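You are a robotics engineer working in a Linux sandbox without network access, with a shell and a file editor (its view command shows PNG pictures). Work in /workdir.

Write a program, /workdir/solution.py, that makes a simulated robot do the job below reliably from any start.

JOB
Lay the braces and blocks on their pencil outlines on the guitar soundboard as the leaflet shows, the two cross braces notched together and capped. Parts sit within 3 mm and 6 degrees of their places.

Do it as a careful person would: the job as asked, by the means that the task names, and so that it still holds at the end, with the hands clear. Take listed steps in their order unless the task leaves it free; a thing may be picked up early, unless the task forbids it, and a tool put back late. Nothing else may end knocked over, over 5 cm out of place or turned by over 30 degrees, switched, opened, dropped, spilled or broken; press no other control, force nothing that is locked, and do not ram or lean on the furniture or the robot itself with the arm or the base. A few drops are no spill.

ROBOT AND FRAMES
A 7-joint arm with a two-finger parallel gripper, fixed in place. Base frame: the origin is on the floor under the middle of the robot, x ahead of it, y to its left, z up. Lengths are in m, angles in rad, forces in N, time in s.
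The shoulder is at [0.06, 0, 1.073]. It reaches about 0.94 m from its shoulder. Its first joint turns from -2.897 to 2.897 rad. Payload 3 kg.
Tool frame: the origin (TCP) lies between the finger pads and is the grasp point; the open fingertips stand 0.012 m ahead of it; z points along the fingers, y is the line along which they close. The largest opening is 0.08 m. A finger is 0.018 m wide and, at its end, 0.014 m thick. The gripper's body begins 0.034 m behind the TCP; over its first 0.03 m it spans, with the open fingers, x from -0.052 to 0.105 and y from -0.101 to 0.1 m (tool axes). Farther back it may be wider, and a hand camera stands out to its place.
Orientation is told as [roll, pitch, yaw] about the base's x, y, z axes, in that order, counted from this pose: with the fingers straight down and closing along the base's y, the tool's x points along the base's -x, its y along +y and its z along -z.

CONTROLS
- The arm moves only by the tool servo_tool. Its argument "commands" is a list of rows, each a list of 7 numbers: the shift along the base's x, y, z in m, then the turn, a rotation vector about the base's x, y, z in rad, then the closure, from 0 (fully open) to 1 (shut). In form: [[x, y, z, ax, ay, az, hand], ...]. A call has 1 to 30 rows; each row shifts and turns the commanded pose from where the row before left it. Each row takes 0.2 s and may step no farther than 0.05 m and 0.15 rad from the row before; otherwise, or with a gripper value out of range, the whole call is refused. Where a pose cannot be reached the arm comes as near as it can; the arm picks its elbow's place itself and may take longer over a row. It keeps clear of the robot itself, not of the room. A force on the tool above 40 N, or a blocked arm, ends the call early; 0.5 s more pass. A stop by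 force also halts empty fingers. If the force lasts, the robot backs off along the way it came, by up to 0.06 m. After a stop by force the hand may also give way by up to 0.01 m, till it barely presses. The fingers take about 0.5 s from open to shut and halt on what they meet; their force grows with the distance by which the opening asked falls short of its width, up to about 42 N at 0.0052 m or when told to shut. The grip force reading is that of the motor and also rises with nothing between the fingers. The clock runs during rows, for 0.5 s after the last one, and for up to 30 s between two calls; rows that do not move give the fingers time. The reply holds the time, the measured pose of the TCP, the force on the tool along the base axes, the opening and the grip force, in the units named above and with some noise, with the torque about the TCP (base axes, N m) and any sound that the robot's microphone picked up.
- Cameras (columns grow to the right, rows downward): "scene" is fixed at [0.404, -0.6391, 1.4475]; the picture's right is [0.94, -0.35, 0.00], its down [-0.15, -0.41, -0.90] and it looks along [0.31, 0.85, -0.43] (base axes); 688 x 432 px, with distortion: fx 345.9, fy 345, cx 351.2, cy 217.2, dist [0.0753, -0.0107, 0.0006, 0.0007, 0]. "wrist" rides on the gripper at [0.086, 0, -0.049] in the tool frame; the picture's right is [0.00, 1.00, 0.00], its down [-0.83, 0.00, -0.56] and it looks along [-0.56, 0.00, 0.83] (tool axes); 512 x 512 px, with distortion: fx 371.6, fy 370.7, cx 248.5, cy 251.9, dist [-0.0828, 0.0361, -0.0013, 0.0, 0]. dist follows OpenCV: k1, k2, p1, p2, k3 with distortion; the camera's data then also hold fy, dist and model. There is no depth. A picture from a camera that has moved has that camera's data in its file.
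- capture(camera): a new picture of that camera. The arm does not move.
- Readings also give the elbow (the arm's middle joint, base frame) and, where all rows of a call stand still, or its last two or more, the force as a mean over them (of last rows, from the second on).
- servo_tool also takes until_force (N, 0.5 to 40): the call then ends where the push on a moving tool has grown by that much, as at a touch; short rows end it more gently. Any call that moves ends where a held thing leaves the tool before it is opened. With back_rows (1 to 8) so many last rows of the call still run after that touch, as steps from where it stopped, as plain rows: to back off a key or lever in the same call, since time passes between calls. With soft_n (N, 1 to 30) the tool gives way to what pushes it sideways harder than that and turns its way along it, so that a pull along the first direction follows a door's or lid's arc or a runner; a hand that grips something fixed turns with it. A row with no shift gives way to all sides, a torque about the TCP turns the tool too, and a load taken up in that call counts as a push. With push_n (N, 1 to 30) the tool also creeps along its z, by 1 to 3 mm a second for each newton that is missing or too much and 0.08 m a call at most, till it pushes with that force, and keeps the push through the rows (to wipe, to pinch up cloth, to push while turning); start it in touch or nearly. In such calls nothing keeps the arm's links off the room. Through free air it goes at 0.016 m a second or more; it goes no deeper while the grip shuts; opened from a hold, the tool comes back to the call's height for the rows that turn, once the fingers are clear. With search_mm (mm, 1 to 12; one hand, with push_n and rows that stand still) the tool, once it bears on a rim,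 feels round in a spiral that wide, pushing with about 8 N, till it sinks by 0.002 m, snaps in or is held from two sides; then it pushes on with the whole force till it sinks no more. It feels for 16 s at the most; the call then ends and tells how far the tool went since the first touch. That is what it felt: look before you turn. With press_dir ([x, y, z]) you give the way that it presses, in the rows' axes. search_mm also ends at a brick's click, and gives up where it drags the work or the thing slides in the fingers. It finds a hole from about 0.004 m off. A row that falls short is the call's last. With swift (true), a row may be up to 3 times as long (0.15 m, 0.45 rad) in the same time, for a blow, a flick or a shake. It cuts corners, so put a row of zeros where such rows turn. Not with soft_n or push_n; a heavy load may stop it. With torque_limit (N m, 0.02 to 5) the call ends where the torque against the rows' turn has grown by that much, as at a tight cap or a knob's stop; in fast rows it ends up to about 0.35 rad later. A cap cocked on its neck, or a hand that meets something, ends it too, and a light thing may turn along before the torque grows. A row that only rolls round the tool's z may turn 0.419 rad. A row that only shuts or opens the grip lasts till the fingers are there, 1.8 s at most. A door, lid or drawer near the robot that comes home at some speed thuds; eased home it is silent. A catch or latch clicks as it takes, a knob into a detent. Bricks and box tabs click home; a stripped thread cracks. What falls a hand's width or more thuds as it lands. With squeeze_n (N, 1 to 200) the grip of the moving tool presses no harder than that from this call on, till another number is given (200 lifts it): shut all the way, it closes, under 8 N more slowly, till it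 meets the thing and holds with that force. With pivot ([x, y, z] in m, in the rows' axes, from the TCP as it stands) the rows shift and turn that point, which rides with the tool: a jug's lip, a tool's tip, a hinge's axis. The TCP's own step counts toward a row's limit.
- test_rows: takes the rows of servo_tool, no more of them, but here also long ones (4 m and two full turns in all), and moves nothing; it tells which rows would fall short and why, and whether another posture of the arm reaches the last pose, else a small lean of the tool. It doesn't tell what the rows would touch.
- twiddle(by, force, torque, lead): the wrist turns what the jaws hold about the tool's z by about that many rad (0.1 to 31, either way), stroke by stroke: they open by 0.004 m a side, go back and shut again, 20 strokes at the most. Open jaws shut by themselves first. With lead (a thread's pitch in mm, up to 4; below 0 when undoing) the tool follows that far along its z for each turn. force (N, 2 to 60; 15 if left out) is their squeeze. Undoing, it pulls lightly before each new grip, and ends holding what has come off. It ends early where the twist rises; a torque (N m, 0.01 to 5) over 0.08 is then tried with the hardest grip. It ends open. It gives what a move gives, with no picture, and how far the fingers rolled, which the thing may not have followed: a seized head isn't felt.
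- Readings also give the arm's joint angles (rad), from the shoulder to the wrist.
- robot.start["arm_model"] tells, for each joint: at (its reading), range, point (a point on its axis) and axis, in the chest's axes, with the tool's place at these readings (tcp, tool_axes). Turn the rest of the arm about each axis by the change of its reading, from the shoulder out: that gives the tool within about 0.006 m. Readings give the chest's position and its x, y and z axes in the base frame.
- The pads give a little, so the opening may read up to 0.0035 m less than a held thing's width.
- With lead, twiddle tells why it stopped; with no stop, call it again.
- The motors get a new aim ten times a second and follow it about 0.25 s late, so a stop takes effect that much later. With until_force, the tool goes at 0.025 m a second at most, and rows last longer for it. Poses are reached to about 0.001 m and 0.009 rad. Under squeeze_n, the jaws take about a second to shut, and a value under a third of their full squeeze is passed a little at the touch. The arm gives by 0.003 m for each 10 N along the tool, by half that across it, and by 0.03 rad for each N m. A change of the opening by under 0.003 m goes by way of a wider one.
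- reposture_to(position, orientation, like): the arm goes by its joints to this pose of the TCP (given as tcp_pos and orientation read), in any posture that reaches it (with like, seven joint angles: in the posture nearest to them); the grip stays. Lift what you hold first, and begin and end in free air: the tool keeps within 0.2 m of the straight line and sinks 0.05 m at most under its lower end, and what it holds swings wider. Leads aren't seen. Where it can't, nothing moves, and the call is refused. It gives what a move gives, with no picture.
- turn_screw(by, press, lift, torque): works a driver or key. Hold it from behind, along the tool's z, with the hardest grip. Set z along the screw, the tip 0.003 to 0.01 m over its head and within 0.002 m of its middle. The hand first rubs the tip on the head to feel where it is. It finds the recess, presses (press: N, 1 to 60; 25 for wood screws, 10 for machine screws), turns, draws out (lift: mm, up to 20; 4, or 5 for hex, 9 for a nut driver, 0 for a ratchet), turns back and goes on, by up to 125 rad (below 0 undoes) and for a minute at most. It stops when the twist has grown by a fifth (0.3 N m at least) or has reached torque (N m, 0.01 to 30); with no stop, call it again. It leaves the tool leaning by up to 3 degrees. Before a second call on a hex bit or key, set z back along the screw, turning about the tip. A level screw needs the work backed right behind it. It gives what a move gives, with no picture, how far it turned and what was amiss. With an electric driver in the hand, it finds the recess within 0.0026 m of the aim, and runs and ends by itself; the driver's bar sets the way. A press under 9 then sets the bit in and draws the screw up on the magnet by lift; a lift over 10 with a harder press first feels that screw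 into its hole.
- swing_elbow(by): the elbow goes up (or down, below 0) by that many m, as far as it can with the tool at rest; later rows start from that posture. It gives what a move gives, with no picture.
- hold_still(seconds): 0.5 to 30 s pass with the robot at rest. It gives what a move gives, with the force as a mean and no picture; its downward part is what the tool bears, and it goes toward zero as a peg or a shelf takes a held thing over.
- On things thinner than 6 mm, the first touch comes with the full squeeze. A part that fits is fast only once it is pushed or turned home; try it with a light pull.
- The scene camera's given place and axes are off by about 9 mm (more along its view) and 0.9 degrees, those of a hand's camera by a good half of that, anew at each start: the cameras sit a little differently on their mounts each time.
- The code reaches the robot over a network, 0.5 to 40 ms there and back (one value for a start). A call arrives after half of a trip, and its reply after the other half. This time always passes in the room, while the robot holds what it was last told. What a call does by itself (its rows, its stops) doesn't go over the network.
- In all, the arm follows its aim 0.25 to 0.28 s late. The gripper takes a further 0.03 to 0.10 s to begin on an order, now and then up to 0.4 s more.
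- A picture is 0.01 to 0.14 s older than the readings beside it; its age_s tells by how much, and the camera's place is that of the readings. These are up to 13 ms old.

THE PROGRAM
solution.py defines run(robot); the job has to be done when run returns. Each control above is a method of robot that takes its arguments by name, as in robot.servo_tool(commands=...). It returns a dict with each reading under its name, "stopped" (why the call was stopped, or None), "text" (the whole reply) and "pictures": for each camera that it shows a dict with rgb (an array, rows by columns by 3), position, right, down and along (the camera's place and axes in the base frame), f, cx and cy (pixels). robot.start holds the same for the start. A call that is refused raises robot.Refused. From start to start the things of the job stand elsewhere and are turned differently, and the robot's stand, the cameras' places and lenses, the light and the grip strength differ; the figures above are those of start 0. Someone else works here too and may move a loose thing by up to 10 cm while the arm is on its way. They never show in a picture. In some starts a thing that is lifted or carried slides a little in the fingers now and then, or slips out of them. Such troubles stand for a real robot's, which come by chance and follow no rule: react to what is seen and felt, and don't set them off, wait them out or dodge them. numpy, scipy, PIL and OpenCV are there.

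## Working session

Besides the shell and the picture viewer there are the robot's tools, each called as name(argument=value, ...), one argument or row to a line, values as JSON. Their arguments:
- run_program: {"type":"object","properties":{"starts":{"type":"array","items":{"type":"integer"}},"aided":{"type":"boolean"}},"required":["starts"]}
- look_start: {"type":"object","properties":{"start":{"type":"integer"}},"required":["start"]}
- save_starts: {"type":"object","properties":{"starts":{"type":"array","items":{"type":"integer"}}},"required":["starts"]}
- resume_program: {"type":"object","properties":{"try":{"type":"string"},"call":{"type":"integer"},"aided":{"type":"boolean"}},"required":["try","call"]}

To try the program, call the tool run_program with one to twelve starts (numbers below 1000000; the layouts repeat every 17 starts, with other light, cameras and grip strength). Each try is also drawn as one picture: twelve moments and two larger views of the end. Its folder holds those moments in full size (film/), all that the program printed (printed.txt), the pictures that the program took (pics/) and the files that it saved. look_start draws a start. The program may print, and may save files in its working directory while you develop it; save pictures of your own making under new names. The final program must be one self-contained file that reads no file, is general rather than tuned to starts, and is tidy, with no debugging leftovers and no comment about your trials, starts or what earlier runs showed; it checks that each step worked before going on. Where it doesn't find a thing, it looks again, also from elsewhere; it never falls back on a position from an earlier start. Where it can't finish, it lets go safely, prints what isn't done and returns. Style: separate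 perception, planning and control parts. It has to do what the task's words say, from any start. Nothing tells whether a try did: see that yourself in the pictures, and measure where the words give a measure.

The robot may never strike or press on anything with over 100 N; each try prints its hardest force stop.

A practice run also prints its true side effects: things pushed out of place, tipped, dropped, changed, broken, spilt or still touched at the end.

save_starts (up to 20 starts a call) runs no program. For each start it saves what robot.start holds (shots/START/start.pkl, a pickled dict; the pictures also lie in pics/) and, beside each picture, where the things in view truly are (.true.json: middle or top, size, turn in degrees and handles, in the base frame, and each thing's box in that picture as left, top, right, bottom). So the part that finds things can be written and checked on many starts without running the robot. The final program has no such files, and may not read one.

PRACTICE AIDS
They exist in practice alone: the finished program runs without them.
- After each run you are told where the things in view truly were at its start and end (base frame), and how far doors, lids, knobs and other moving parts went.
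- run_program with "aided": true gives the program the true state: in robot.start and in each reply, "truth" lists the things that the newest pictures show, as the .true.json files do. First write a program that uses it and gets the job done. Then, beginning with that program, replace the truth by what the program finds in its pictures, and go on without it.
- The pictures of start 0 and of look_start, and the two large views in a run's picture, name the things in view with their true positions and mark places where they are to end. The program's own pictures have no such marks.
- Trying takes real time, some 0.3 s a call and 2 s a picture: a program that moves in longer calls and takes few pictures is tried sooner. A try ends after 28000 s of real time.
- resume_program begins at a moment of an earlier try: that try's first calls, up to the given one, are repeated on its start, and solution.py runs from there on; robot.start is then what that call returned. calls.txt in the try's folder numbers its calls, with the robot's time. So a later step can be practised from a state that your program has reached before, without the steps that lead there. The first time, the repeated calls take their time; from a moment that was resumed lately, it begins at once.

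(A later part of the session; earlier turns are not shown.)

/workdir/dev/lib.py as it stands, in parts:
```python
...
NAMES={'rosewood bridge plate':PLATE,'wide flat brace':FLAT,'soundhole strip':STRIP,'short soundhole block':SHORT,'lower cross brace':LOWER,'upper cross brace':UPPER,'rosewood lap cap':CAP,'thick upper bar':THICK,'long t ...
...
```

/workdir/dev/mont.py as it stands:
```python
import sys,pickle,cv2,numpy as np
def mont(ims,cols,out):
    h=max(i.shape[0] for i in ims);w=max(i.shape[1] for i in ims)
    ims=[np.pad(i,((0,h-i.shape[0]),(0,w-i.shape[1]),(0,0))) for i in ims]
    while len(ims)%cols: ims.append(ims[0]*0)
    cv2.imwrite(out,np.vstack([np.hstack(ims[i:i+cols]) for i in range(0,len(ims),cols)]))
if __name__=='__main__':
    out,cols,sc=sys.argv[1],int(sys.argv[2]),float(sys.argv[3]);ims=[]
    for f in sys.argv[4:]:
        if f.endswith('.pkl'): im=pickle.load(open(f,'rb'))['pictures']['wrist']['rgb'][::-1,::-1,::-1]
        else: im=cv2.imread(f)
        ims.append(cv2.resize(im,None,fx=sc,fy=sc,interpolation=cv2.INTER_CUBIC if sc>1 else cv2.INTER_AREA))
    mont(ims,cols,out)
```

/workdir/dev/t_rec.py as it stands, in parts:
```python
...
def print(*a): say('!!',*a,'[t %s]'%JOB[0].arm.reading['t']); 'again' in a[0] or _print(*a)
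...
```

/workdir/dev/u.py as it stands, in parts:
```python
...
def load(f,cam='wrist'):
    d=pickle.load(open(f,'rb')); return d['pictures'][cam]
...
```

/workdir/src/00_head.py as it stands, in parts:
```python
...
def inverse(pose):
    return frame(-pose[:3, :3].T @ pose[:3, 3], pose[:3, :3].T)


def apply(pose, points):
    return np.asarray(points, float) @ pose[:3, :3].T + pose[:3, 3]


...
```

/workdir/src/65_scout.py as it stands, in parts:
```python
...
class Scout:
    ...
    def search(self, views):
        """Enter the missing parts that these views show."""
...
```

```bash
cd /workdir && grep -v "feel\|held w\|in hand" runs/013_start3/log.txt | cut -c1-150 | sed -n '1,95p'
```

```text
survey 17 parts
PLACE 0 wide flat brace
  examined wide flat brace [ 71.4 315.2  -1.5] yaw -179.9 tilt 0.0 fit 0.84 err [0.1 0.6 0.4] 0 t 130.2 pic 28
  take wide flat brace [-0.  0. 13.] lean 0/0 open 0.028 cost 0.2 to [  0. 146.   0.]
PLACE 0 wide flat brace
  examined wide flat brace [ -0.4 145.5   2.5] yaw -180.0 tilt 0.0 fit 0.79 err [-0.1 -0.3  0.4] 0 t 175.9 pic 33
PLACE 1 bridge plate
  examined bridge plate [ 86.5 269.2  -2. ] yaw 0.0 tilt 0.0 fit 0.73 err [ 0.3 -0.4 -0.1] 0 t 192.8 pic 36
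  take bridge plate [ 0.  0. 13.] lean 0/0 open 0.044 cost 0.2 to [  0. -54.   0.]
PLACE 1 bridge plate
  examined bridge plate [  0.2 -53.5   2. ] yaw -0.1 tilt 0.0 fit 0.74 err [-0.3 -0.  -0.1] 0 t 238.6 pic 41
PLACE 2 short soundhole block
  examined short soundhole block [-156.6  266.8   -7.5] yaw 138.6 tilt 0.0 fit 0.57 err [-0.4  0.5  0.4] 0 t 252.6 pic 44
  take short soundhole block [ 0.   0.  13.3] lean 0/0 open 0.019 cost 0.2 to [ 0. 26.  0.]
PLACE 2 short soundhole block
  examined short soundhole block [ 0.3 25.8  4.5] yaw -0.0 tilt 0.0 fit 0.63 err [-0.2  0.2  0.4] 0 t 308.9 pic 49
PLACE 3 soundhole strip
  examined soundhole strip [-60.8 314.9  -1. ] yaw -179.8 tilt 0.0 fit 0.72 err [-0.4  0.1 -0.1] 0 t 321.7 pic 52
  take soundhole strip [-0.  0. 13.] lean 0/0 open 0.022 cost 0.2 to [52. 90.  0.]
PLACE 3 soundhole strip
  examined soundhole strip [51.6 89.7  3. ] yaw -90.0 tilt 0.0 fit 0.73 err [ 0.1 -0.3 -0.1] 0 t 368.9 pic 57
PLACE 4 soundhole strip
  examined soundhole strip [-130.8  314.6   -1. ] yaw -179.8 tilt 0.0 fit 0.77 err [ 0.2 -0.4 -0.1] 0 t 382.7 pic 60
  take soundhole strip [-0.  0. 13.] lean 0/0 open 0.022 cost 0.2 to [-52.  90.   0.]
PLACE 4 soundhole strip
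  examined soundhole strip [-52.5  89.4   3. ] yaw -90.0 tilt 0.0 fit 0.73 err [ 0.5  0.1 -0.1] 0 t 426.7 pic 65
PLACE 5 lower cross brace
  examined lower cross brace [ 19.9 425.8  -4.5] yaw -0.8 tilt 0.0 fit 0.66 err [-0.3 -0.3 -0.6] 0 t 450.2 pic 68
  take lower cross brace [ 0.   0.  16.9] lean 0/0 open 0.019 cost 0.5 to [ 21. -19.   0.]
PLACE 5 lower cross brace
  examined lower cross brace [ 21.1 -18.9   7.5] yaw -42.1 tilt 0.0 fit 0.72 err [0.1 0.2 0.4] 0 t 508.8 pic 73
PLACE 6 upper cross brace
  examined upper cross brace [-32.2 482.1 -16.5] yaw 4.4 tilt 0.0 fit 0.67 err [ 0.  -0.2  0.4] 0 t 531.7 pic 76
  take upper cross brace [-0.   0.  16.9] lean 0/0 open 0.019 cost 0.4 to [-20. -19.   0.]
PLACE 6 upper cross brace
  examined upper cross brace [-20.  -20.7   7.5] yaw -138.1 tilt 0.0 fit 0.82 err [ 0.2 -0.   0.4] 0 t 582.6 pic 81
PLACE 7 lap cap
  examined lap cap [-48.7 268.9  -1.5] yaw 180.0 tilt 0.0 fit 0.61 err [-0.3  0.1  0.4] 0 t 600.2 pic 84
  take lap cap [-0.  0. 13.] lean 0/0 open 0.019 cost 0.3 to [ 1. -2. 15.]
PLACE 7 lap cap
  examined lap cap [ 0.7 -2.2 17.5] yaw 138.3 tilt 0.0 fit 0.70 err [-0.1 -0.4  0.4] 0 t 639.4 pic 89
  take lap cap [-0.  0. 13.] lean 0/0 open 0.019 cost 0.3 to [ 1. -2. 15.]
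PLACE 7 lap cap
  examined lap cap [ 0.9 -2.  17.5] yaw 138.0 tilt 0.0 fit 0.67 err [-0.2 -0.1  0.4] 0 t 684.7 pic 94
PLACE 8 thick upper bar
  examined thick upper bar [ 152.4 -435.4   -4. ] yaw -172.7 tilt 0.0 fit 0.67 err [-0.2  0.5 -0.1] 0 t 703.5 pic 97
  take thick upper bar [-0.   0.  18.3] lean 0/0 open 0.022 cost 0.4 to [  0. 123.   0.]
PLACE 8 thick upper bar
  examined thick upper bar [ -0.  122.6   8. ] yaw 179.8 tilt 0.0 fit 0.54 err [ 0.3 -0.4 -0.1] 0 t 755.1 pic 102
PLACE 9 long tone bar
  examined long tone bar [  57.8 -340.8   -6. ] yaw 179.9 tilt 0.0 fit 0.63 err [ 0.  -0.2 -0.1] 0 t 773.0 pic 105
  take long tone bar [-2.1  0.  19. ] lean 10/10 open 0.018 cost 1.5 to [  11. -115.    0.]
PLACE 9 long tone bar
  examined long tone bar [  11.7 -115.1    5.3] yaw 167.6 tilt 0.2 fit 0.78 err [ 0.2  0.4 -0.8] 0 t 824.0 pic 110
PLACE 10 long tone bar
  examined long tone bar [ -65.6 -413.    -6. ] yaw 88.6 tilt 0.0 fit 0.57 err [ 0.5  0.6 -0.1] 0 t 838.5 pic 113
  examined neck block [   7.3 -415.8   16. ] yaw 53.9 tilt 0.0 fit 0.54 err [ 0.2 -0.  -0.1] 0 t 858.4 pic 116
  take neck block [ 0.  0. 45.] lean 0/0 open 0.040 cost 0.2 to [ 61. 412. -12.]
PLACE 10 long tone bar
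  examined long tone bar [ -65.6 -413.1   -6. ] yaw 88.6 tilt 0.0 fit 0.60 err [ 0.5  0.5 -0.1] 0 t 933.9 pic 121
  take long tone bar [-2.1  0.  19. ] lean 10/10 open 0.018 cost 1.6 to [ -17. -148.    0.]
PLACE 10 long tone bar
  examined long tone bar [ -16.8 -148.2    5.2] yaw 165.1 tilt 0.0 fit 0.76 err [ 0.3 -0.2 -0.9] 0 t 981.3 pic 126
PLACE 11 finger brace
  examined finger brace [ 122.7 -286.4   -7. ] yaw 179.9 tilt 0.0 fit 0.70 err [-0.2  0.2 -0.1] 0 t 1000.6 pic 129
  take finger brace [-0.   0.  13.5] lean 0/0 open 0.018 cost 0.0 to [ 98. -47.   0.]
PLACE 11 finger brace
  examined finger brace [ 97.8 -45.8   5. ] yaw -132.8 tilt 0.0 fit 0.55 err [-0.6  0.2 -0.1] 0 t 1050.2 pic 134
PLACE 12 finger brace
  examined finger brace [  42.8 -286.6   -7. ] yaw 179.8 tilt 0.0 fit 0.64 err [ 0.2 -0.3 -0.1] 0 t 1067.0 pic 137
  take finger brace [-0.   0.  13.5] lean 0/0 open 0.018 cost 0.0 to [ 67. -18.   0.]
PLACE 12 finger brace
  examined finger brace [ 67.3 -18.5   5. ] yaw -132.5 tilt 0.0 fit 0.58 err [-0.4  0.1 -0.1] 0 t 1115.3 pic 142
PLACE 13 finger brace
  examined finger brace [ -37.1 -286.7   -7. ] yaw 179.9 tilt 0.0 fit 0.67 err [-0.3  0.3 -0.1] 0 t 1132.1 pic 145
  take finger brace [-2.1  0.  15. ] lean 10/10 open 0.018 cost 1.2 to [-67. -18.   0.]
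PLACE 13 finger brace
  examined finger brace [-66.4 -19.1   4.3] yaw 131.6 tilt 0.9 fit 0.76 err [ 0.1  0.4 -0.7] 0 t 1176.5 pic 150
PLACE 14 finger brace
  examined finger brace [-117.  -287.1   -7. ] yaw 179.8 tilt 0.0 fit 0.66 err [-33.7  67.7 -23.1] 0 t 1195.9 pic 153
  take finger brace [-4.1  0.  20.8] lean 20/20 open 0.018 cost 2.8 to [-98. -46.   0.]
PLACE 14 finger brace
  examined finger brace [-98.2 -47.    5. ] yaw 132.1 tilt 0.0 fit 0.59 err [ -2.7 -41.8  -0.1] 0 t 1242.3 pic 158
PLACE 15 neck block
  examined neck block [ 61.4 411.   16. ] yaw -0.1 tilt 0.0 fit 0.51 err [-0.5  0.5 -0.1] 0 t 1267.7 pic 161
  take neck block [ 0.  0. 45.] lean 0/0 open 0.040 cost 0.2 to [  0. 174.   0.]
PLACE 15 neck block
  examined neck block [  0.5 174.1  28. ] yaw -0.0 tilt 0.0 fit 0.43 err [-0.6  0.6 -0.1] 0 t 1315.2 pic 166
PLACE 16 tail block
  examined tail block [-140.9 -359.2   16. ] yaw -123.4 tilt 0.0 fit 0.44 err [ 0.1 -0.3 -0.1] 0 t 1328.9 pic 169
  take tail block [ 0.  0. 45.] lean 0/0 open 0.028 cost 0.1 to [  -0. -195.    0.]
PLACE 16 tail block
  examined tail block [   0.7 -194.7   28. ] yaw -179.8 tilt 0.0 fit 0.45 err [ 0.6  0.2 -0.1] 0 t 1373.5 pic 174
review changed ['wide flat brace', 'lower cross brace', 'tail block']
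PLACE 0 wide flat brace
```

```bash
cd /workdir && for s in 0 1 2 3 5 6 7 8 9 11 13 15; do echo == $s; python3 - <<EOF
import re
L=open('runs/013_start$s/log.txt').read().split('\n')
for i,l in enumerate(L):
    if l.startswith('  take upper'):
        out=[];j=i+1
        while not L[j].startswith('PLACE'): 
            m=re.search(r'feel \w+ \[(.*?)\]',L[j])
            if m: out.append('(%.1f %.1f %.1f)'%tuple(map(float,m.group(1).split())))
            if 'in hand' in L[j]: out.append(re.search(r'\[.*\]',L[j]).group(0))
            j+=1
        print('  ',l[24:70],len(out)-3,' '.join(out[2:14]),'->',L[j+1][28:70])
EOF
done
```

```text
== 0
    [-0.   0.  16.9] lean 0/0 open 0.019 cost 0.4 1 [ 0.6  0.1 -0.5] (0.3 0.1 2.9) ->  [-20.7 -18.9   7.5] yaw -137.9 tilt 0.0 f
    [-0.   0.  16.9] lean 0/0 open 0.019 cost 0.2 2 [ 0.1 -0.1  0.5] (-0.2 0.1 0.2) (-0.1 0.1 6.4) -> .9 -58.2   2. ] yaw 2.0 tilt 0.0 fit 0.58 
    [-0.   0.  16.9] lean 0/0 open 0.019 cost 0.2 12 [-1.1 -0.2 -0.2] (0.1 -0.3 9.4) (0.0 -0.1 9.4) (-0.1 -0.2 8.5) (-0.2 -0.2 9.4) (0.1 -0.0 9.1) (0.3 0.6 8.7) (0.5 -0.1 9.0) (-0.4 0.6 9.6) (0.2 -0.2 9.3) (-0.2 0.0 8.4) (0.2 0.3 8.7) ->  [-20.9 -18.6   7.5] yaw -137.9 tilt 0.0 f
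== 1
    [-0.   0.  21.7] lean 0/0 open 0.019 cost 0.8 2 [-0.4 -0.1  0.1] (0.1 0.1 8.4) (0.1 0.1 2.7) ->  [-20.8 -19.5   7.5] yaw -138.1 tilt 0.0 f
== 2
    [-0.  0. 25.] lean 0/0 open 0.019 cost 4.7 to 2 [-0.3 -0.1  0.7] (0.1 0.5 0.9) (0.1 0.5 5.1) ->  [-22.9 411.   -4.5] yaw 179.4 tilt 0.0 fi
    [-0.   0.  16.9] lean 0/0 open 0.019 cost 0.3 -1  ->  [-21.  374.3  -4.5] yaw -176.9 tilt 0.0 f
    [-0.   0.  16.9] lean 0/0 open 0.019 cost 0.3 -1  ->  [-20.2 349.9  -4.5] yaw -174.7 tilt 0.0 f
    [-0.   0.  16.9] lean 0/0 open 0.019 cost 0.3 2 [-1.   0.3  0.6] (0.3 0.3 9.3) (0.2 0.3 2.5) ->  [-20.5 -18.3   6.4] yaw -137.7 tilt 0.2 f
== 3
    [-0.   0.  16.9] lean 0/0 open 0.019 cost 0.4 1 [-0.4  0.5  0.4] (1.4 -1.1 3.9) ->  [-20.  -20.7   7.5] yaw -138.1 tilt 0.0 f
    [-0.   0.  16.9] lean 0/0 open 0.019 cost 0.2 5 [-0.1  0.3 -0.3] (0.1 -1.1 0.4) (0.9 -0.3 6.3) (0.9 0.1 6.4) (-1.2 0.2 6.3) (-0.2 -0.2 6.3) ->  [ 21.1 -21.5   7.5] yaw -41.6 tilt 0.0 fi
    [-0.   0.  16.9] lean 0/0 open 0.019 cost 0.2 2 [0.4 0.3 0. ] (0.9 0.9 9.4) (-1.0 0.3 2.8) ->  [-21.8 -18.4   7.5] yaw -138.1 tilt 0.0 f
    [-0.   0.  16.9] lean 5/0 open 0.019 cost 0.4 5 [-0.   0.5 -0.9] (0.3 1.4 9.4) (0.5 0.1 8.6) (-0.3 0.3 8.5) (1.0 0.4 9.2) (-0.2 0.1 2.4) ->  [-21.1 -19.1   7.5] yaw -138.2 tilt 0.0 f
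== 5
    [27.9 -0.  20.4] lean 10/10 open 0.019 cost 3 1 [-0.2 -0.2  0.4] (0.6 -0.3 2.3) ->  [-19.9 -18.8   7.5] yaw -138.0 tilt 0.0 f
== 6
    [-2.1  0.  16. ] lean 10/10 open 0.019 cost 1 4 [-0.9  0.  -0.4] (0.9 0.7 8.7) (0.3 -0.6 8.4) (0.3 0.6 8.2) (-0.8 -0.3 2.2) ->  [-21.7 -18.7   7.5] yaw -138.0 tilt 0.0 f
== 7
    [-0.   0.  16.9] lean 0/0 open 0.019 cost 0.4 3 [-1.   0.1  0.5] (-0.4 0.1 8.4) (-0.0 0.1 8.6) (-0.2 -0.1 2.4) ->  [-22.  -19.    7.5] yaw -137.9 tilt 0.0 f
== 8
    [-0.   0.  16.9] lean 3/0 open 0.019 cost 0.5 1 [0.3 0.2 0.2] (-0.4 0.2 2.4) ->  [-21.5 -19.1   7.5] yaw -138.4 tilt 0.0 f
== 9
    [-0.   0.  16.9] lean 0/0 open 0.019 cost 0.4 5 [-0.5 -0.3  0.8] (0.6 0.3 9.2) (0.1 0.2 9.5) (0.1 -0.1 8.2) (-0.0 0.7 9.1) (-1.0 -0.2 2.6) ->  [-21.  -18.5   7.5] yaw -138.4 tilt 0.0 f
== 11
    [-0.   0.  16.9] lean 0/0 open 0.019 cost 0.4 2 [ 0.3 -0.2 -0.7] (0.5 0.8 8.3) (-0.2 0.2 2.5) ->  [-20.2 -18.6   7.5] yaw -138.0 tilt 0.0 f
== 13
    [-0.   0.  16.9] lean 0/0 open 0.019 cost 0.4 9 [-0.6 -0.   0.9] (1.5 -0.2 9.6) (-1.1 -0.9 9.6) (-0.1 -0.4 9.0) (1.0 0.7 9.0) (-1.3 0.2 8.8) (-0.3 -0.0 9.4) (-0.1 -0.0 9.4) (0.6 -0.3 9.1) (-0.5 0.0 2.9) ->  [-20.5 -18.9   7.5] yaw -138.1 tilt 0.0 f
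== 15
    [-0.   0.  16.9] lean 0/0 open 0.019 cost 0.3 12 [-0.8 -0.1 -0.2] (0.2 0.1 8.9) (0.3 -0.3 9.1) (-0.1 0.5 9.1) (0.2 -0.6 9.1) (0.3 0.1 9.1) (-0.1 -0.1 9.6) (0.1 -0.5 8.4) (-0.0 0.1 9.1) (-0.5 -0.2 8.5) (0.4 0.3 8.3) (0.1 -0.4 9.4) ->  [-21.5 -18.3   7.5] yaw -138.2 tilt 0.0 f
```

```bash
cd /workdir && grep -h "review" runs/013_*/log.txt | sort | uniq -c | sort -rn; grep -n -A12 "^PLACE 10" runs/013_start0/log.txt | grep -v "held w" | cut -c1-150 | head -24; echo ...; grep -v "feel\|held w\|in hand" runs/013_start0/log.txt | cut -c1-150 | sed -n '/review/,$p' | head -48
```

```text
     11 review changed []
      7 review changed ['tail block']
      1 review changed ['wide flat brace', 'lower cross brace', 'tail block']
      1 review changed ['neck block', 'tail block']
      1 review changed ['lower cross brace']
      1 review changed ['lower cross brace', 'upper cross brace', 'tail block']
      1 review changed ['finger brace']
      1 review changed ['finger brace', 'tail block']
      1 review changed ['finger brace', 'neck block', 'tail block']
      1 review changed ['bridge plate']
      1 review changed ['bridge plate', 'upper cross brace']
      1 review changed ['bridge plate', 'tail block']
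111:PLACE 10 long tone bar
112-  examined long tone bar [ 201.  -346.5   -8.9] yaw 177.3 tilt 5.1 fit 0.68 err [-0.1 -0.2  0.1] 5 t 807.2 pic 108
113-  take long tone bar [14.1 -0.  18.8] lean 15/20 open 0.018 cost 3.3 to [ -17. -148.    0.]
114-   feel False [ 1.6  -1.24 -0.57] [ 0.02 -0.04  0.05] [0.6, 0.7, 0.1]
115-   feel False [ 0.5  -0.24  0.36] [ 0.1  -0.13  0.05] [-0.1, -0.6, -0.3]
117-    in hand hover long tone bar [-0.1  0.1 -0.1] tilt 0 w 5.5
118-   feel False [-0.04  0.22 -0.27] [ 0.02 -0.04  0.27] [0.0, -0.8, 0.0]
119-   feel True [-0.04  0.02  5.93] [ 0.02 -0.04  0.27] [0.3, 0.7, 1.1]
120:PLACE 10 long tone bar
121-  examined long tone bar [ -17.  -148.2    6. ] yaw -14.7 tilt 0.0 fit 0.61 err [ 0.5 -0.6 -0. ] 0 t 866.3 pic 113
122-PLACE 11 finger brace
123-  examined finger brace [ 122.7 -286.3   -7. ] yaw -180.0 tilt 0.0 fit 0.66 err [-0.   0.2 -0. ] 0 t 879.6 pic 116
124-  take finger brace [-0.   0.  13.5] lean 0/0 open 0.018 cost 0.1 to [ 98. -47.   0.]
125-   feel False [-0.07 -0.02  0.43] [-0.08  0.08 -0.14] [0.0, 0.1, 0.3]
126-   feel False [-0.27 -0.22  0.03] [0.16 0.16 0.26] [-0.4, -0.8, 1.3]
128-    in hand hover finger brace [ 0.8  0.3 -0.9] tilt 1 w 5.5
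129-   feel False [ 0.09 -0.09 -0.3 ] [ 0.01 -0.11  0.21] [0.9, -1.0, -0.8]
130-   feel True [0.09 0.01 5.8 ] [ 0.01 -0.11  0.21] [-0.2, -0.1, 0.2]
131-PLACE 11 finger brace
132-  examined finger brace [ 98.2 -46.8   5. ] yaw -132.6 tilt 0.0 fit 0.61 err [ 0.5  0.5 -0. ] 0 t 922.6 pic 121
...
review changed ['bridge plate']
PLACE 1 bridge plate
  examined bridge plate [  1.8 -58.2   2. ] yaw 2.0 tilt 0.0 fit 0.55 err [ 0.3  0.5 -0. ] 0 t 1303.2 pic 170
  examined upper cross brace [-20.4 -18.5   7.5] yaw -137.9 tilt 0.0 fit 0.74 err [-0.5 -0.1  0.5] 0 t 1318.9 pic 173
  take upper cross brace [-0.   0.  16.9] lean 0/0 open 0.019 cost 0.2 to [  32. -427.  -12.]
PLACE 1 bridge plate
  examined bridge plate [  1.9 -58.2   2. ] yaw 2.0 tilt 0.0 fit 0.58 err [ 0.4  0.5 -0. ] 0 t 1377.5 pic 178
  take bridge plate [ 0.  0. 13.] lean 0/0 open 0.044 cost 0.1 to [  0. -54.   0.]
PLACE 1 bridge plate
  examined bridge plate [ -0.  -53.7   2. ] yaw 0.0 tilt 0.0 fit 0.68 err [-0.2  0.4 -0. ] 0 t 1424.3 pic 183
PLACE 6 upper cross brace
  examined upper cross brace [  31.6 -427.3   -4.5] yaw 179.9 tilt 0.0 fit 0.69 err [-0.1  0.   0.5] 0 t 1440.2 pic 186
  examined finger brace [-97.5 -46.7   5. ] yaw 131.5 tilt 0.0 fit 0.68 err [ -2.1 -41.5  -0. ] 0 t 1461.1 pic 189
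  take finger brace [-0.   0.  13.5] lean 0/0 open 0.018 cost 0.2 to [-110.  412.  -12.]
PLACE 6 upper cross brace
  examined upper cross brace [  31.8 -427.4   -4.5] yaw 179.9 tilt 0.0 fit 0.73 err [0.1 0.1 0.5] 0 t 1515.5 pic 194
  poor fit 0.08 pic 197
search_near ['lap cap [ 26.6 279.9   5.1] yaw 65.0 tilt 18.8']
Trying again: the lap cap isn't where it was seen.
PLACE 6 upper cross brace
  examined upper cross brace [  31.5 -427.5   -4.5] yaw 179.9 tilt 0.0 fit 0.69 err [ 0.  -0.2  0.5] 0 t 1585.9 pic 205
  take upper cross brace [-0.   0.  16.9] lean 0/0 open 0.019 cost 0.2 to [-21. -18.   0.]
PLACE 6 upper cross brace
  examined upper cross brace [-20.9 -18.6   7.5] yaw -137.9 tilt 0.0 fit 0.76 err [ 0.3 -0.5  0.5] 0 t 1675.9 pic 210
PLACE 7 lap cap
  poor fit 0.00 pic 213
search_near ['lap cap [-300.5  -80.3   -6.1] yaw -141.1 tilt 14.0']
Trying again: the lap cap isn't where it was seen.
PLACE 7 lap cap
Trying again: the arm fell short.
PLACE 7 lap cap
Trying again: the arm fell short.
PLACE 7 lap cap
Trying again: the arm fell short.
PLACE 7 lap cap
Trying again: the arm fell short.
PLACE 7 lap cap
Trying again: the arm fell short.
PLACE 7 lap cap
Trying again: the arm fell short.
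PLACE 7 lap cap
Trying again: the arm fell short.
PLACE 7 lap cap
Trying again: the arm fell short.
PLACE 7 lap cap
Trying again: the arm fell short.
PLACE 7 lap cap
Trying again: the arm fell short.
```

```bash
cd /workdir && cat > dev/trace.py <<'EOF'
exec(open('dev/lib.py').read())
# parts that moved between pictures although they were not the one handled
for f in sys.argv[1:]:
    r=pickle.load(open(f+'/rec.pkl','rb')); B=inverse(r['board']); last={}; print('==',f)
    for n,l in enumerate(r['log']):
        for t in l['truth'] or []:
            if t['name'] not in NAMES: continue
            c=apply(B,t['centre'])*1e3; seen=last.setdefault(t['name'],[])
            near=min(seen,key=lambda s:np.linalg.norm(s[0]-c),default=None)
            if near is not None and np.linalg.norm(near[0]-c)<12:
                d=np.linalg.norm(near[0]-c); dy=abs((t['yaw']-near[2]+90)%180-90)
                if (d>1.9 or dy>2) and not l['tag'].startswith('take'): print('  ',t['name'],near[0].round(0),near[2],'->',c.round(0),t['yaw'],'pics',near[1],n,l['tag'])
                seen[:]=[s for s in seen if s is not near]
            if not l['tag'].startswith('take'): seen.append((c,n,t['yaw']))
    del r
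EOF
python3 dev/trace.py runs/013_start{0,1,2,5,6,7,8,9,11,13,15} | cut -c1-140
```

```text
== runs/013_start0
== runs/013_start1
== runs/013_start2
== runs/013_start5
== runs/013_start6
== runs/013_start7
   long tone bar [  1. 413.  -9.] 45.0 -> [  1. 416.  -9.] 45.0 pics 127 128 close128
   long tone bar [  1. 416.  -9.] 45.0 -> [  0. 419.  -9.] 45.0 pics 131 132 close132
   long tone bar [  1. 414.  -9.] 45.0 -> [  1. 418.  -9.] 45.0 pics 144 145 close145
   long tone bar [  2. 412.  -9.] 45.0 -> [  3. 416.  -9.] 45.0 pics 153 154 close154
   long tone bar [  3. 416.  -9.] 45.0 -> [  2. 418.  -9.] 45.0 pics 157 158 close158
   long tone bar [  1. 413.  -9.] 45.0 -> [  0. 415.  -9.] 45.0 pics 166 167 close167
   long tone bar [  0. 415.  -9.] 45.0 -> [  0. 418.  -9.] 45.0 pics 170 171 close171
== runs/013_start8
== runs/013_start9
== runs/013_start11
== runs/013_start13
== runs/013_start15
```

```bash
cd /workdir && wc -l src/*.py && cat dev/build.sh && cat src/00_head.py src/10_drawing.py
```

```text
  126 src/00_head.py
  147 src/10_drawing.py
  237 src/20_camera.py
  313 src/30_parts.py
   87 src/40_bench.py
   89 src/50_reach.py
  347 src/55_room.py
  120 src/60_control.py
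  127 src/65_scout.py
  141 src/67_hands.py
  101 src/70_job.py
 1835 total
#!/bin/bash
cd /workdir; cat src/*.py "$@" > solution.py; python3 -m py_compile solution.py
"""Lay the braces and blocks on their pencil outlines on a guitar soundboard.

The program has four parts: the job's drawing, perception, planning and control; the
job at the end strings them together in the leaflet's order.  Lengths are in m and angles
in rad unless a table says otherwise.  Poses are 4 x 4 matrices in the robot's base frame.
The board frame has its origin on the soundboard's face where the cross braces meet,
y toward the neck and z up.
"""
import functools
import itertools
from dataclasses import dataclass, replace

import cv2
import numpy as np
from scipy import ndimage
from scipy.spatial.transform import Rotation

MM = 0.001
UP = np.array([0.0, 0.0, 1.0])


class Trouble(Exception):
    """A step didn't go as planned."""


# ======================================================================================
# Geometry
# ======================================================================================

def frame(position=(0, 0, 0), axes=None):
    pose = np.eye(4)
    pose[:3, 3] = position
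    if axes is not None:
        pose[:3, :3] = axes
    return pose


def shift(x=0.0, y=0.0, z=0.0):
    return frame((x, y, z))


def turn(x=0.0, y=0.0, z=0.0):
    """The pose that turns by this rotation vector."""
    return frame(axes=cv2.Rodrigues(np.array([x, y, z], float))[0])


def twist(step):
    """The pose for a shift and a rotation vector, given as six numbers."""
    return shift(*step[:3]) @ turn(*step[3:6])


def inverse(pose):
    return frame(-pose[:3, :3].T @ pose[:3, 3], pose[:3, :3].T)


def apply(pose, points):
    return np.asarray(points, float) @ pose[:3, :3].T + pose[:3, 3]


def rotation_vector(axes):
    return Rotation.from_matrix(axes[:3, :3]).as_rotvec()


def wrap(angle):
    return (angle + np.pi) % (2 * np.pi) - np.pi


def unit(vectors):
    return vectors / np.maximum(np.linalg.norm(vectors, axis=-1, keepdims=True), 1e-12)


def at_height(points, z):
    points = np.asarray(points, float)
    return np.concatenate([points, np.full(points.shape[:-1] + (1,), z)], axis=-1)


def rectangle(length, width, x=0.0, y=0.0):
    return np.array([(1, 1), (-1, 1), (-1, -1), (1, -1)]) * (length / 2, width / 2) + (x, y)


def circle(radius, x=0.0, y=0.0):
    angles = np.linspace(0, 2 * np.pi, 32, endpoint=False)
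    return np.c_[x + radius * np.cos(angles), y + radius * np.sin(angles)]


def placed_outline(pose, polygon):
    return apply(pose, at_height(polygon, 0))[:, :2]


def along_outline(polygon, spacing):
    """Evenly spaced points on a closed polygon, and its direction at each."""
    points, directions = [], []
    for a, b in zip(polygon, np.roll(polygon, -1, axis=0)):
        count = max(1, int(np.linalg.norm(b - a) / spacing))
        points.append(a + np.outer((np.arange(count) + 0.5) / count, b - a))
        directions.append(np.tile(unit(b - a), (count, 1)))
    return np.vstack(points), np.vstack(directions)


def encloses(polygon, points):
    """Which of the points (x, y) lie inside the polygon."""
    spokes = (polygon - points[..., None, :]) @ (1, 1j) + 1e-9 * (1 + 1j)
    return np.abs(np.angle(np.roll(spokes, -1, axis=-1) / spokes).sum(axis=-1)) > np.pi


def fill(image, polygon, value):
    """Paint a polygon that is given in (column, row) pixels."""
    corners = np.round(np.clip(polygon, -1e5, 1e5) * 16).astype(np.int32)
    cv2.fillPoly(image, [corners], value, shift=4)


def robust_fit(residuals, guess, prior, scale, rounds=4):
    """Gauss-Newton with Cauchy weights; prior is each number's spread about zero."""
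    values = np.array(guess, float)
    for _ in range(rounds):
        errors = residuals(values)
        slopes = np.array([(residuals(values + 1e-6 * e) - errors) / 1e-6
                           for e in np.eye(len(values))]).T
        spread = max(scale, 2 * np.median(np.abs(errors)))
        weights = 1 / (spread ** 2 + errors ** 2)
        stiffness = 1 / np.square(prior)
        values -= np.linalg.solve(slopes.T @ (slopes * weights[:, None]) + np.diag(stiffness),
                                  slopes.T @ (weights * errors) + stiffness * values)
    return values


# ======================================================================================
# The job's drawing: the parts, their places and the things that they lie among
# ======================================================================================

QUARTER_TURNS = sorted(np.round(Rotation.create_group("O").as_matrix()), key=lambda m: (-m[2, 2], -m[0, 0]))


class Shape:
    """A part's body: a side profile (x, z, in mm) of one width, or a flat plan (x, y).

    Its origin is in the middle of the face that goes on the soundboard.  Twins are the turns
    that leave the body as it is; stances are its poses at rest on the plane z = 0 with the
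    long side along x, the upright one first.
    """

    def __init__(self, name, wood, profile, depth, flat=False):
        self.name, self.wood = name, wood
        self.tone = "spruce" if wood == "spruce" else "dark"
        profile = np.array(profile, float) * MM
        depth *= MM
        count = len(profile)
        if flat:
            ends = [at_height(profile, z) for z in (0, depth)]
        else:
            ends = [at_height(profile, y)[:, [0, 2, 1]] for y in (depth / 2, -depth / 2)]
        self.corners = np.vstack(ends)
        self.size = np.ptp(self.corners, axis=0)
        self.middle = np.array([0, 0, self.size[2] / 2])
        ring = list(range(count))
        self.faces = [ring[::-1], [count + i for i in ring]]
        self.faces += [[i, (i + 1) % count, (i + 1) % count + count, i + count] for i in ring]
        self.normals = unit(np.array([
            np.cross(self.corners[f], np.roll(self.corners[f], -1, axis=0)).sum(axis=0)
            for f in self.faces]))
        self.footprint = profile if flat else rectangle(*self.size[:2])
        sides = {edge: number for number, face in enumerate(self.faces)
                 for edge in zip(face, np.roll(face, -1))}
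        self.edges = np.array([(*edge, number, sides[edge[::-1]]) for edge, number in sides.items()])
        self.twins = [twin for twin in (self.turned(axes) for axes in QUARTER_TURNS)
                      if self.distance(twin, np.eye(4)) < 0.1 * MM]
        self.stances = [np.eye(4)]
        for axes in QUARTER_TURNS:
            spans = np.abs(axes) @ self.size
            stance = shift(z=spans[2] / 2) @ frame(axes=axes) @ shift(*-self.middle)
            if (spans[0] >= spans[1] and spans[2] < 5 * spans[1]
                    and all(self.distance(stance, other) > 0.1 * MM for other in self.stances)):
                self.stances.append(stance)

    @functools.cache
    def skin(self, spacing):
        """Points all over the body's surface."""
        points = []
        for face, normal in zip(self.faces, self.normals):
            corners = self.corners[face]
            along = unit(corners[1] - corners[0])
            axes = frame(corners[0], np.array([along, np.cross(normal, along), normal]).T)
            outline = apply(inverse(axes), corners)[:, :2]
            grid = Grid(axes, *zip(outline.min(axis=0), outline.max(axis=0)), spacing)
            points += [grid.points()[encloses(outline, grid.local(*np.indices(grid.shape)))],
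                       along_outline(corners, spacing)[0], corners]
        return np.vstack(points)

    def turned(self, axes):
        return shift(*self.middle) @ frame(axes=axes) @ shift(*-self.middle)

    def distance(self, pose, other):
        """How far the body's corners in one pose are from the nearest ones in the other."""
        gaps = apply(pose, self.corners)[:, None] - apply(other, self.corners)
        return np.linalg.norm(gaps, axis=2).min(axis=1).max()


def box(name, wood, length, width, height):
    return Shape(name, wood, rectangle(length, height, y=height / 2), width)


def tapered(name, length, width, height):
    end, shoulder = length / 2, 0.3 * length
    return Shape(name, "spruce", [(-end, 0), (end, 0), (end, 2.5), (shoulder, height),
                                  (-shoulder, height), (-end, 2.5)], width)


def cross_brace(name, notch_up, only_notch=False):
    near, far = NOTCH_AT / MM - 4.2, NOTCH_AT / MM + 4.2
    under = [] if notch_up else [(near, 0), (near, 7.7), (far, 7.7), (far, 0)]
    over = [(far, 15), (far, 7.3), (near, 7.3), (near, 15)] if notch_up else []
    if only_notch:
        return Shape(name, "spruce", [(near - 3, 0), *under, (far + 3, 0), (far + 3, 15), *over, (near - 3, 15)], 7)
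    return Shape(name, "spruce", [(-150, 0), *under, (150, 0), (150, 2.5), (87, 12.8), (52, 9.8),
                                  (10, 15), *over, (-60, 15), (-113, 12.5), (-150, 2.5)], 7)


NOTCH_AT = -28 * MM
PLATE = Shape("bridge plate", "rosewood", [(-69, -16), (69, -16), (33.8, 16), (-33.8, 16)], 4, True)
FLAT = box("wide flat brace", "spruce", 168, 16, 5)
STRIP = box("soundhole strip", "spruce", 46, 10, 6)
SHORT = box("short soundhole block", "spruce", 24, 7, 9)
LOWER = cross_brace("lower cross brace", notch_up=True)
UPPER = cross_brace("upper cross brace", notch_up=False)
CAP = box("lap cap", "rosewood", 36, 7, 5)
THICK = tapered("thick upper bar", 194, 10, 16)
TONE = tapered("long tone bar", 204, 6, 12)
FINGER = tapered("finger brace", 50, 6, 10)
NECK = box("neck block", "mahogany", 52, 28, 56)
TAIL = box("tail block", "mahogany", 56, 16, 56)
BLOCKS = (NECK, TAIL)
ON_THE_LAP = (UPPER, CAP)
LOOKALIKES = [(THICK, TONE), (FINGER, STRIP)]
NOTCHES = {LOWER: cross_brace("notch", True, only_notch=True), UPPER: cross_brace("notch", False, only_notch=True)}
RISERS = {shape: box("riser", "walnut", 0.55 * shape.size[0] / MM, 11, 8) for shape in (PLATE, FLAT, STRIP, CAP)}

# In the leaflet's order: shape, x, y, z in mm and turn in degrees, in the board frame.
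PLACES = [(shape, shift(x * MM, y * MM, z * MM) @ turn(z=np.radians(angle)))
          for shape, x, y, z, angle in [
    (FLAT, 0, 146, 0, 0), (PLATE, 0, -54, 0, 0),
    (SHORT, 0, 25.6, 0, 0), (STRIP, 52, 90, 0, 90), (STRIP, -52, 90, 0, 90),
    (LOWER, 20.81, -18.74, 0, -42),
    (UPPER, -20.81, -18.74, 0, -138),
    (CAP, 0, 0, 15, -42),
    (THICK, 0, 123, 0, 0),
    (TONE, 11, -114.9, 0, -12.3), (TONE, -17, -148, 0, -15),
    (FINGER, 98, -46.5, 0, 48), (FINGER, 66.85, -18.35, 0, 48),
    (FINGER, -66.85, -18.35, 0, -48), (FINGER, -98, -46.5, 0, -48),
    (NECK, 0, 174, 0, 0), (TAIL, 0, -195, 0, 0)]]

HALF_SOUNDBOARD = np.array([
    (0, -209), (53, -205), (74, -200), (99, -190), (120, -175), (132, -160), (142, -140),
    (146, -115), (145, -90), (137, -60), (124, -30), (106, 0), (98, 20), (95, 40), (98, 60),
    (107, 90), (112, 115), (109, 140), (103, 160), (91, 175), (77, 185), (57, 190)]) * MM
SOUNDBOARD = np.vstack([HALF_SOUNDBOARD, [(0, 0.1925)], HALF_SOUNDBOARD[:0:-1] * (-1, 1)])
SOUNDHOLE = circle(0.0385, y=0.070)
WORKBOARD = rectangle(0.315, 0.442, y=-0.009)
CLAMPS = [circle(0.012, side * x, y) for side in (1, -1) for x, y in ((0.1165, 0.14), (0.1105, -0.191))]
MAT_SIZE = np.array([0.329, 0.199])
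LEAFLET_WIDTH, LEAFLET_DEPTH, LEAFLET_HEIGHT, LEAFLET_SLOPE = 0.415, 0.3, 0.29, 1.8

# Heights over the soundboard's face, and that face's usual height as a first guess.
BENCH_Z, MAT_Z, RISER_Z, WORKBOARD_Z, CLAMP_Z, TRAY_Z = -0.024, -0.012, -0.004, -0.003, 0.007, 0.011
LAP_Z = 0.015
USUAL_HEIGHT = 0.76

# The robot: tool axes with the fingers down, the hand camera's usual seat, and the shoulder.
FINGERS_DOWN = frame(axes=np.diag([-1.0, 1.0, -1.0]))
CAMERA_SEAT = shift(0.086, 0, -0.049) @ turn(y=-0.598) @ turn(z=np.pi / 2)
SHOULDER = np.array([0.06, 0.0, 1.073])
FINGERTIP, FULL_OPENING = 0.012, 0.08
```

```bash
cd /workdir && cat src/50_reach.py src/60_control.py
```

```text
# ======================================================================================
# Planning: what the arm reaches, and where to look from
# ======================================================================================

def azimuth(point):
    return np.arctan2(point[1] - SHOULDER[1], point[0] - SHOULDER[0])


def heading_and_lean(tool):
    """The tool's turn about the vertical, as the wrist unwinds it, and its lean after that."""
    axes = tool @ FINGERS_DOWN
    middle = azimuth(tool[:3, 3]) + np.pi / 4
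    heading = middle + wrap(np.arctan2(axes[1, 0] - axes[0, 1], axes[0, 0] + axes[1, 1]) - middle)
    return heading, rotation_vector(turn(z=-heading) @ axes)


def tool_pose(position, heading, lean=(0, 0, 0)):
    return shift(*position) @ turn(z=heading) @ turn(*lean) @ FINGERS_DOWN


def between(start, end, step=0.045, angle=0.13):
    """Tool poses on the straight way from start (left out) to end."""
    (first, lean_first), (last, lean_last) = heading_and_lean(start), heading_and_lean(end)
    swing = np.hypot(last - first, np.linalg.norm(lean_last - lean_first))
    count = int(np.ceil(max(np.linalg.norm(end[:3, 3] - start[:3, 3]) / step, swing / angle, 1e-6)))
    return [tool_pose(start[:3, 3] + t * (end[:3, 3] - start[:3, 3]), first + t * (last - first),
                      lean_first + t * (lean_last - lean_first))
            for t in np.arange(1, count + 1) / count]


class Kinematics:
    """Where the arm is for a tool pose, in its plain posture with the elbow up."""

    LOW = np.array([-2.6, -1.5, -0.1, 0.62, -1.5, 0.2, -3.55])
    HIGH = np.array([2.6, 1.6, 0.1, 2.98, 1.5, 2.8, 2.0])

    def __init__(self, start):
        model, chest = start["arm_model"], np.array(start["chest position"])
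        self.zero, self.axes = np.array(model["at"]), unit(np.array(model["axis"]))
        self.points = chest + model["point"]
        self.tool = frame(chest + model["tcp"], np.array(model["tool_axes"]).T)

    def forward(self, joints):
        """The tool's pose, and each joint's axis and a point on it."""
        moved, axes, points = np.eye(4), [], []
        for axis, point, change in zip(self.axes, self.points, joints - self.zero):
            axes.append(moved[:3, :3] @ axis)
            points.append(apply(moved, point))
            spin = cv2.Rodrigues(axis * change)[0]
            moved = moved @ frame(point - spin @ point, spin)
        return moved @ self.tool, np.array(axes), np.array(points)

    def forearm(self, tool):
        """Points along the forearm and through the wrist; None where the arm doesn't get there."""
        wrist, bearing = tool[:3, 3] - 0.207 * tool[:3, 2], azimuth(tool[:3, 3])
        distance, twisted = np.linalg.norm(wrist - SHOULDER), heading_and_lean(tool)[0] - bearing
        if 0.252 < distance < 0.33 and tool[2, 2] < -0.97 and -1.2 < twisted < 2.7:
            return wrist[None]          # so near, the arm folds with its elbow out to the side
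        if not 0.15 < distance < 0.81:
            return None
        joints, free = np.array([bearing, 0.4, 0, 1.8, 0, 1.0, -twisted]), [0, 1, 3, 4, 5, 6]
        for _ in range(14):
            reached, axes, points = self.forward(joints)
            gap = np.r_[tool[:3, 3] - reached[:3, 3], rotation_vector(tool @ inverse(reached))]
            if np.abs(gap).max() < 0.002:
                return np.vstack([np.linspace(points[3], points[5], 6), points[5] + np.outer((-0.07, 0.07), axes[5])])
            slopes = np.c_[np.cross(axes, reached[:3, 3] - points), axes].T[:, free]
            step = np.linalg.solve(slopes.T @ slopes + 1e-4 * np.eye(6), slopes.T @ gap)
            joints[free] += step * min(1, 0.6 / np.abs(step).max())
            joints = np.clip(joints, self.LOW, self.HIGH)
        return None


def viewpoints(eye, target, heading):
    """Tool poses that put the camera at eye, aimed at target; the handiest first."""
    axis = unit(np.asarray(target) - eye)
    right = unit(np.cross(axis, (0.8, 0.6, 0.0)) if abs(axis[2]) > 0.9 else np.cross(axis, UP))
    camera = frame(eye, np.array([right, np.cross(axis, right), axis]).T)
    tools = [camera @ turn(z=roll) @ inverse(CAMERA_SEAT) for roll in np.arange(0, 2 * np.pi, np.pi / 8)]
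    costs = [abs(turned - heading) + 2 * np.linalg.norm(lean) for turned, lean in map(heading_and_lean, tools)]
    return [tools[i] for i in np.argsort(costs) if tools[i][2, 2] < -0.6]


def aimed_at(target, distance, heading, pitch):
    """The tool pose whose camera sees target from this distance."""
    tool = tool_pose((0, 0, 0), heading, (0, pitch, 0))
    return shift(*(target - apply(tool @ CAMERA_SEAT, (0, 0, distance)))) @ tool


# ======================================================================================
# Control: the arm and the hand
# ======================================================================================

class Arm:
    """Moves the tool through poses, and keeps the last readings.

    Rows are steps of the commanded pose, which the robot doesn't tell; aim is an estimate
    of it, drawn toward the measured pose after each call.
    """

    def __init__(self, robot):
        self.robot, self.kinematics = robot, Kinematics(robot.start)
        self.reading = robot.start
        self.aim = self.pose
        self.closure = max(0.0, 1 - self.opening / FULL_OPENING)

    @property
    def pose(self):
        axes = Rotation.from_euler("xyz", self.reading["orientation"]).as_matrix()
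        return frame(self.reading["tcp_pos"], axes) @ FINGERS_DOWN

    @property
    def opening(self):
        return self.reading["width"]

    def error(self, goal):
        """The shift and the turn that are left to the goal."""
        return goal[:3, 3] - self.pose[:3, 3], rotation_vector(goal @ inverse(self.pose))

    def send(self, path, **options):
        """One call along a path that begins at the aim; tells why it was stopped, if it was."""
        rows = [[*(b[:3, 3] - a[:3, 3]), *rotation_vector(b @ inverse(a)), self.closure] for a, b in zip(path, path[1:])]
        self.reading = self.robot.servo_tool(commands=np.array(rows).tolist(), **options)
        gap, spin = self.error(path[-1])
        travel = np.abs(path[-1] - path[0]).max()
        if self.reading["stopped"] or np.linalg.norm(gap) > 4 * MM or np.linalg.norm(spin) > 0.03:
            share = 1
        else:
            share = 0 if travel == 0 else 0.35 if travel < 0.03 else 0.1
        self.aim = frame(path[-1][:3, 3] - share * gap, (turn(*-share * spin) @ path[-1])[:3, :3])
        return self.reading["stopped"]

    def follow(self, poses, step=0.045, **options):
        """Go through the poses on straight lines; tells why it was stopped, if it was."""
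        for _ in range(12):
            path, reached = [self.aim], 0
            for pose in poses:
                path += between(path[-1], pose, step)
                reached += len(path) <= 31
            stopped = self.send(path[:31], **options)
            poses = poses[reached:]
            if stopped or not poses:
                return stopped
        return "no headway"

    def go(self, poses, step=0.045):
        """Move through free air."""
        for last_try in (False, True):
            stopped = self.follow(poses, step)
            if stopped:
                raise Trouble(f"the arm was stopped: {stopped}")
            gap, spin = self.error(poses[-1])
            if np.linalg.norm(gap) < 0.008 and np.linalg.norm(spin) < 0.06:
                return
            if last_try or np.linalg.norm(gap) > 0.04:
                raise Trouble("the arm fell short")
            poses = poses[-1:]

    def travel(self, route, step=0.045):
        """Go along a route leg by leg, keeping the elbow up."""
        for goal in route:
            legs = between(self.aim, goal, 0.35, 1.3)
            for pose in legs if np.abs(goal - self.aim).max() > 0.003 else []:
                self.go([pose], step)
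                if abs(self.reading["joint angles"][2]) > 0.7:
                    self.raise_elbow()

    def raise_elbow(self):
        try:
            self.reading = self.robot.swing_elbow(by=0.3)
        except self.robot.Refused:
            return
        self.aim = self.pose

    def settle(self, goal, within, tries=5):
        """The joints stick a little, so nudge the tool till it rests near enough."""
        for _ in range(tries):
            self.go([goal])
            gap, spin = self.error(goal)
            if np.abs(gap).max() < within and np.abs(spin).max() < 0.008:
                return

    def feel(self, goal, force, step=0.001):
        """Creep toward the goal till something bears on the tool; tells whether something did."""
        return self.follow([goal], step, until_force=force) is not None

    def open_to(self, opening):
        self.closure = float(np.clip(1 - opening / FULL_OPENING, 0, 1))
        self.send([self.aim] * 3)

    def shut(self, squeeze):
        self.closure = 1.0
        self.send([self.aim] * 5, squeeze_n=squeeze)

    def move_to(self, goal, room, points, step=0.045):
        """Travel to the goal over all that is in the room; points are what moves with the tool."""
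        route = plan_route(self.kinematics, room, self.aim, goal, points, 0.025)
        if route is None:
            raise Trouble("there is no way for the arm")
        self.travel(route, step)

    def hand_points(self):
        return np.vstack([HAND_BODY, finger_points(0, round(self.opening, 2) + 0.005)])

    def picture(self):
        self.send([self.aim] * 2)
        return View(self.robot.capture(camera="wrist")["pictures"]["wrist"], self.pose, self.opening)
```

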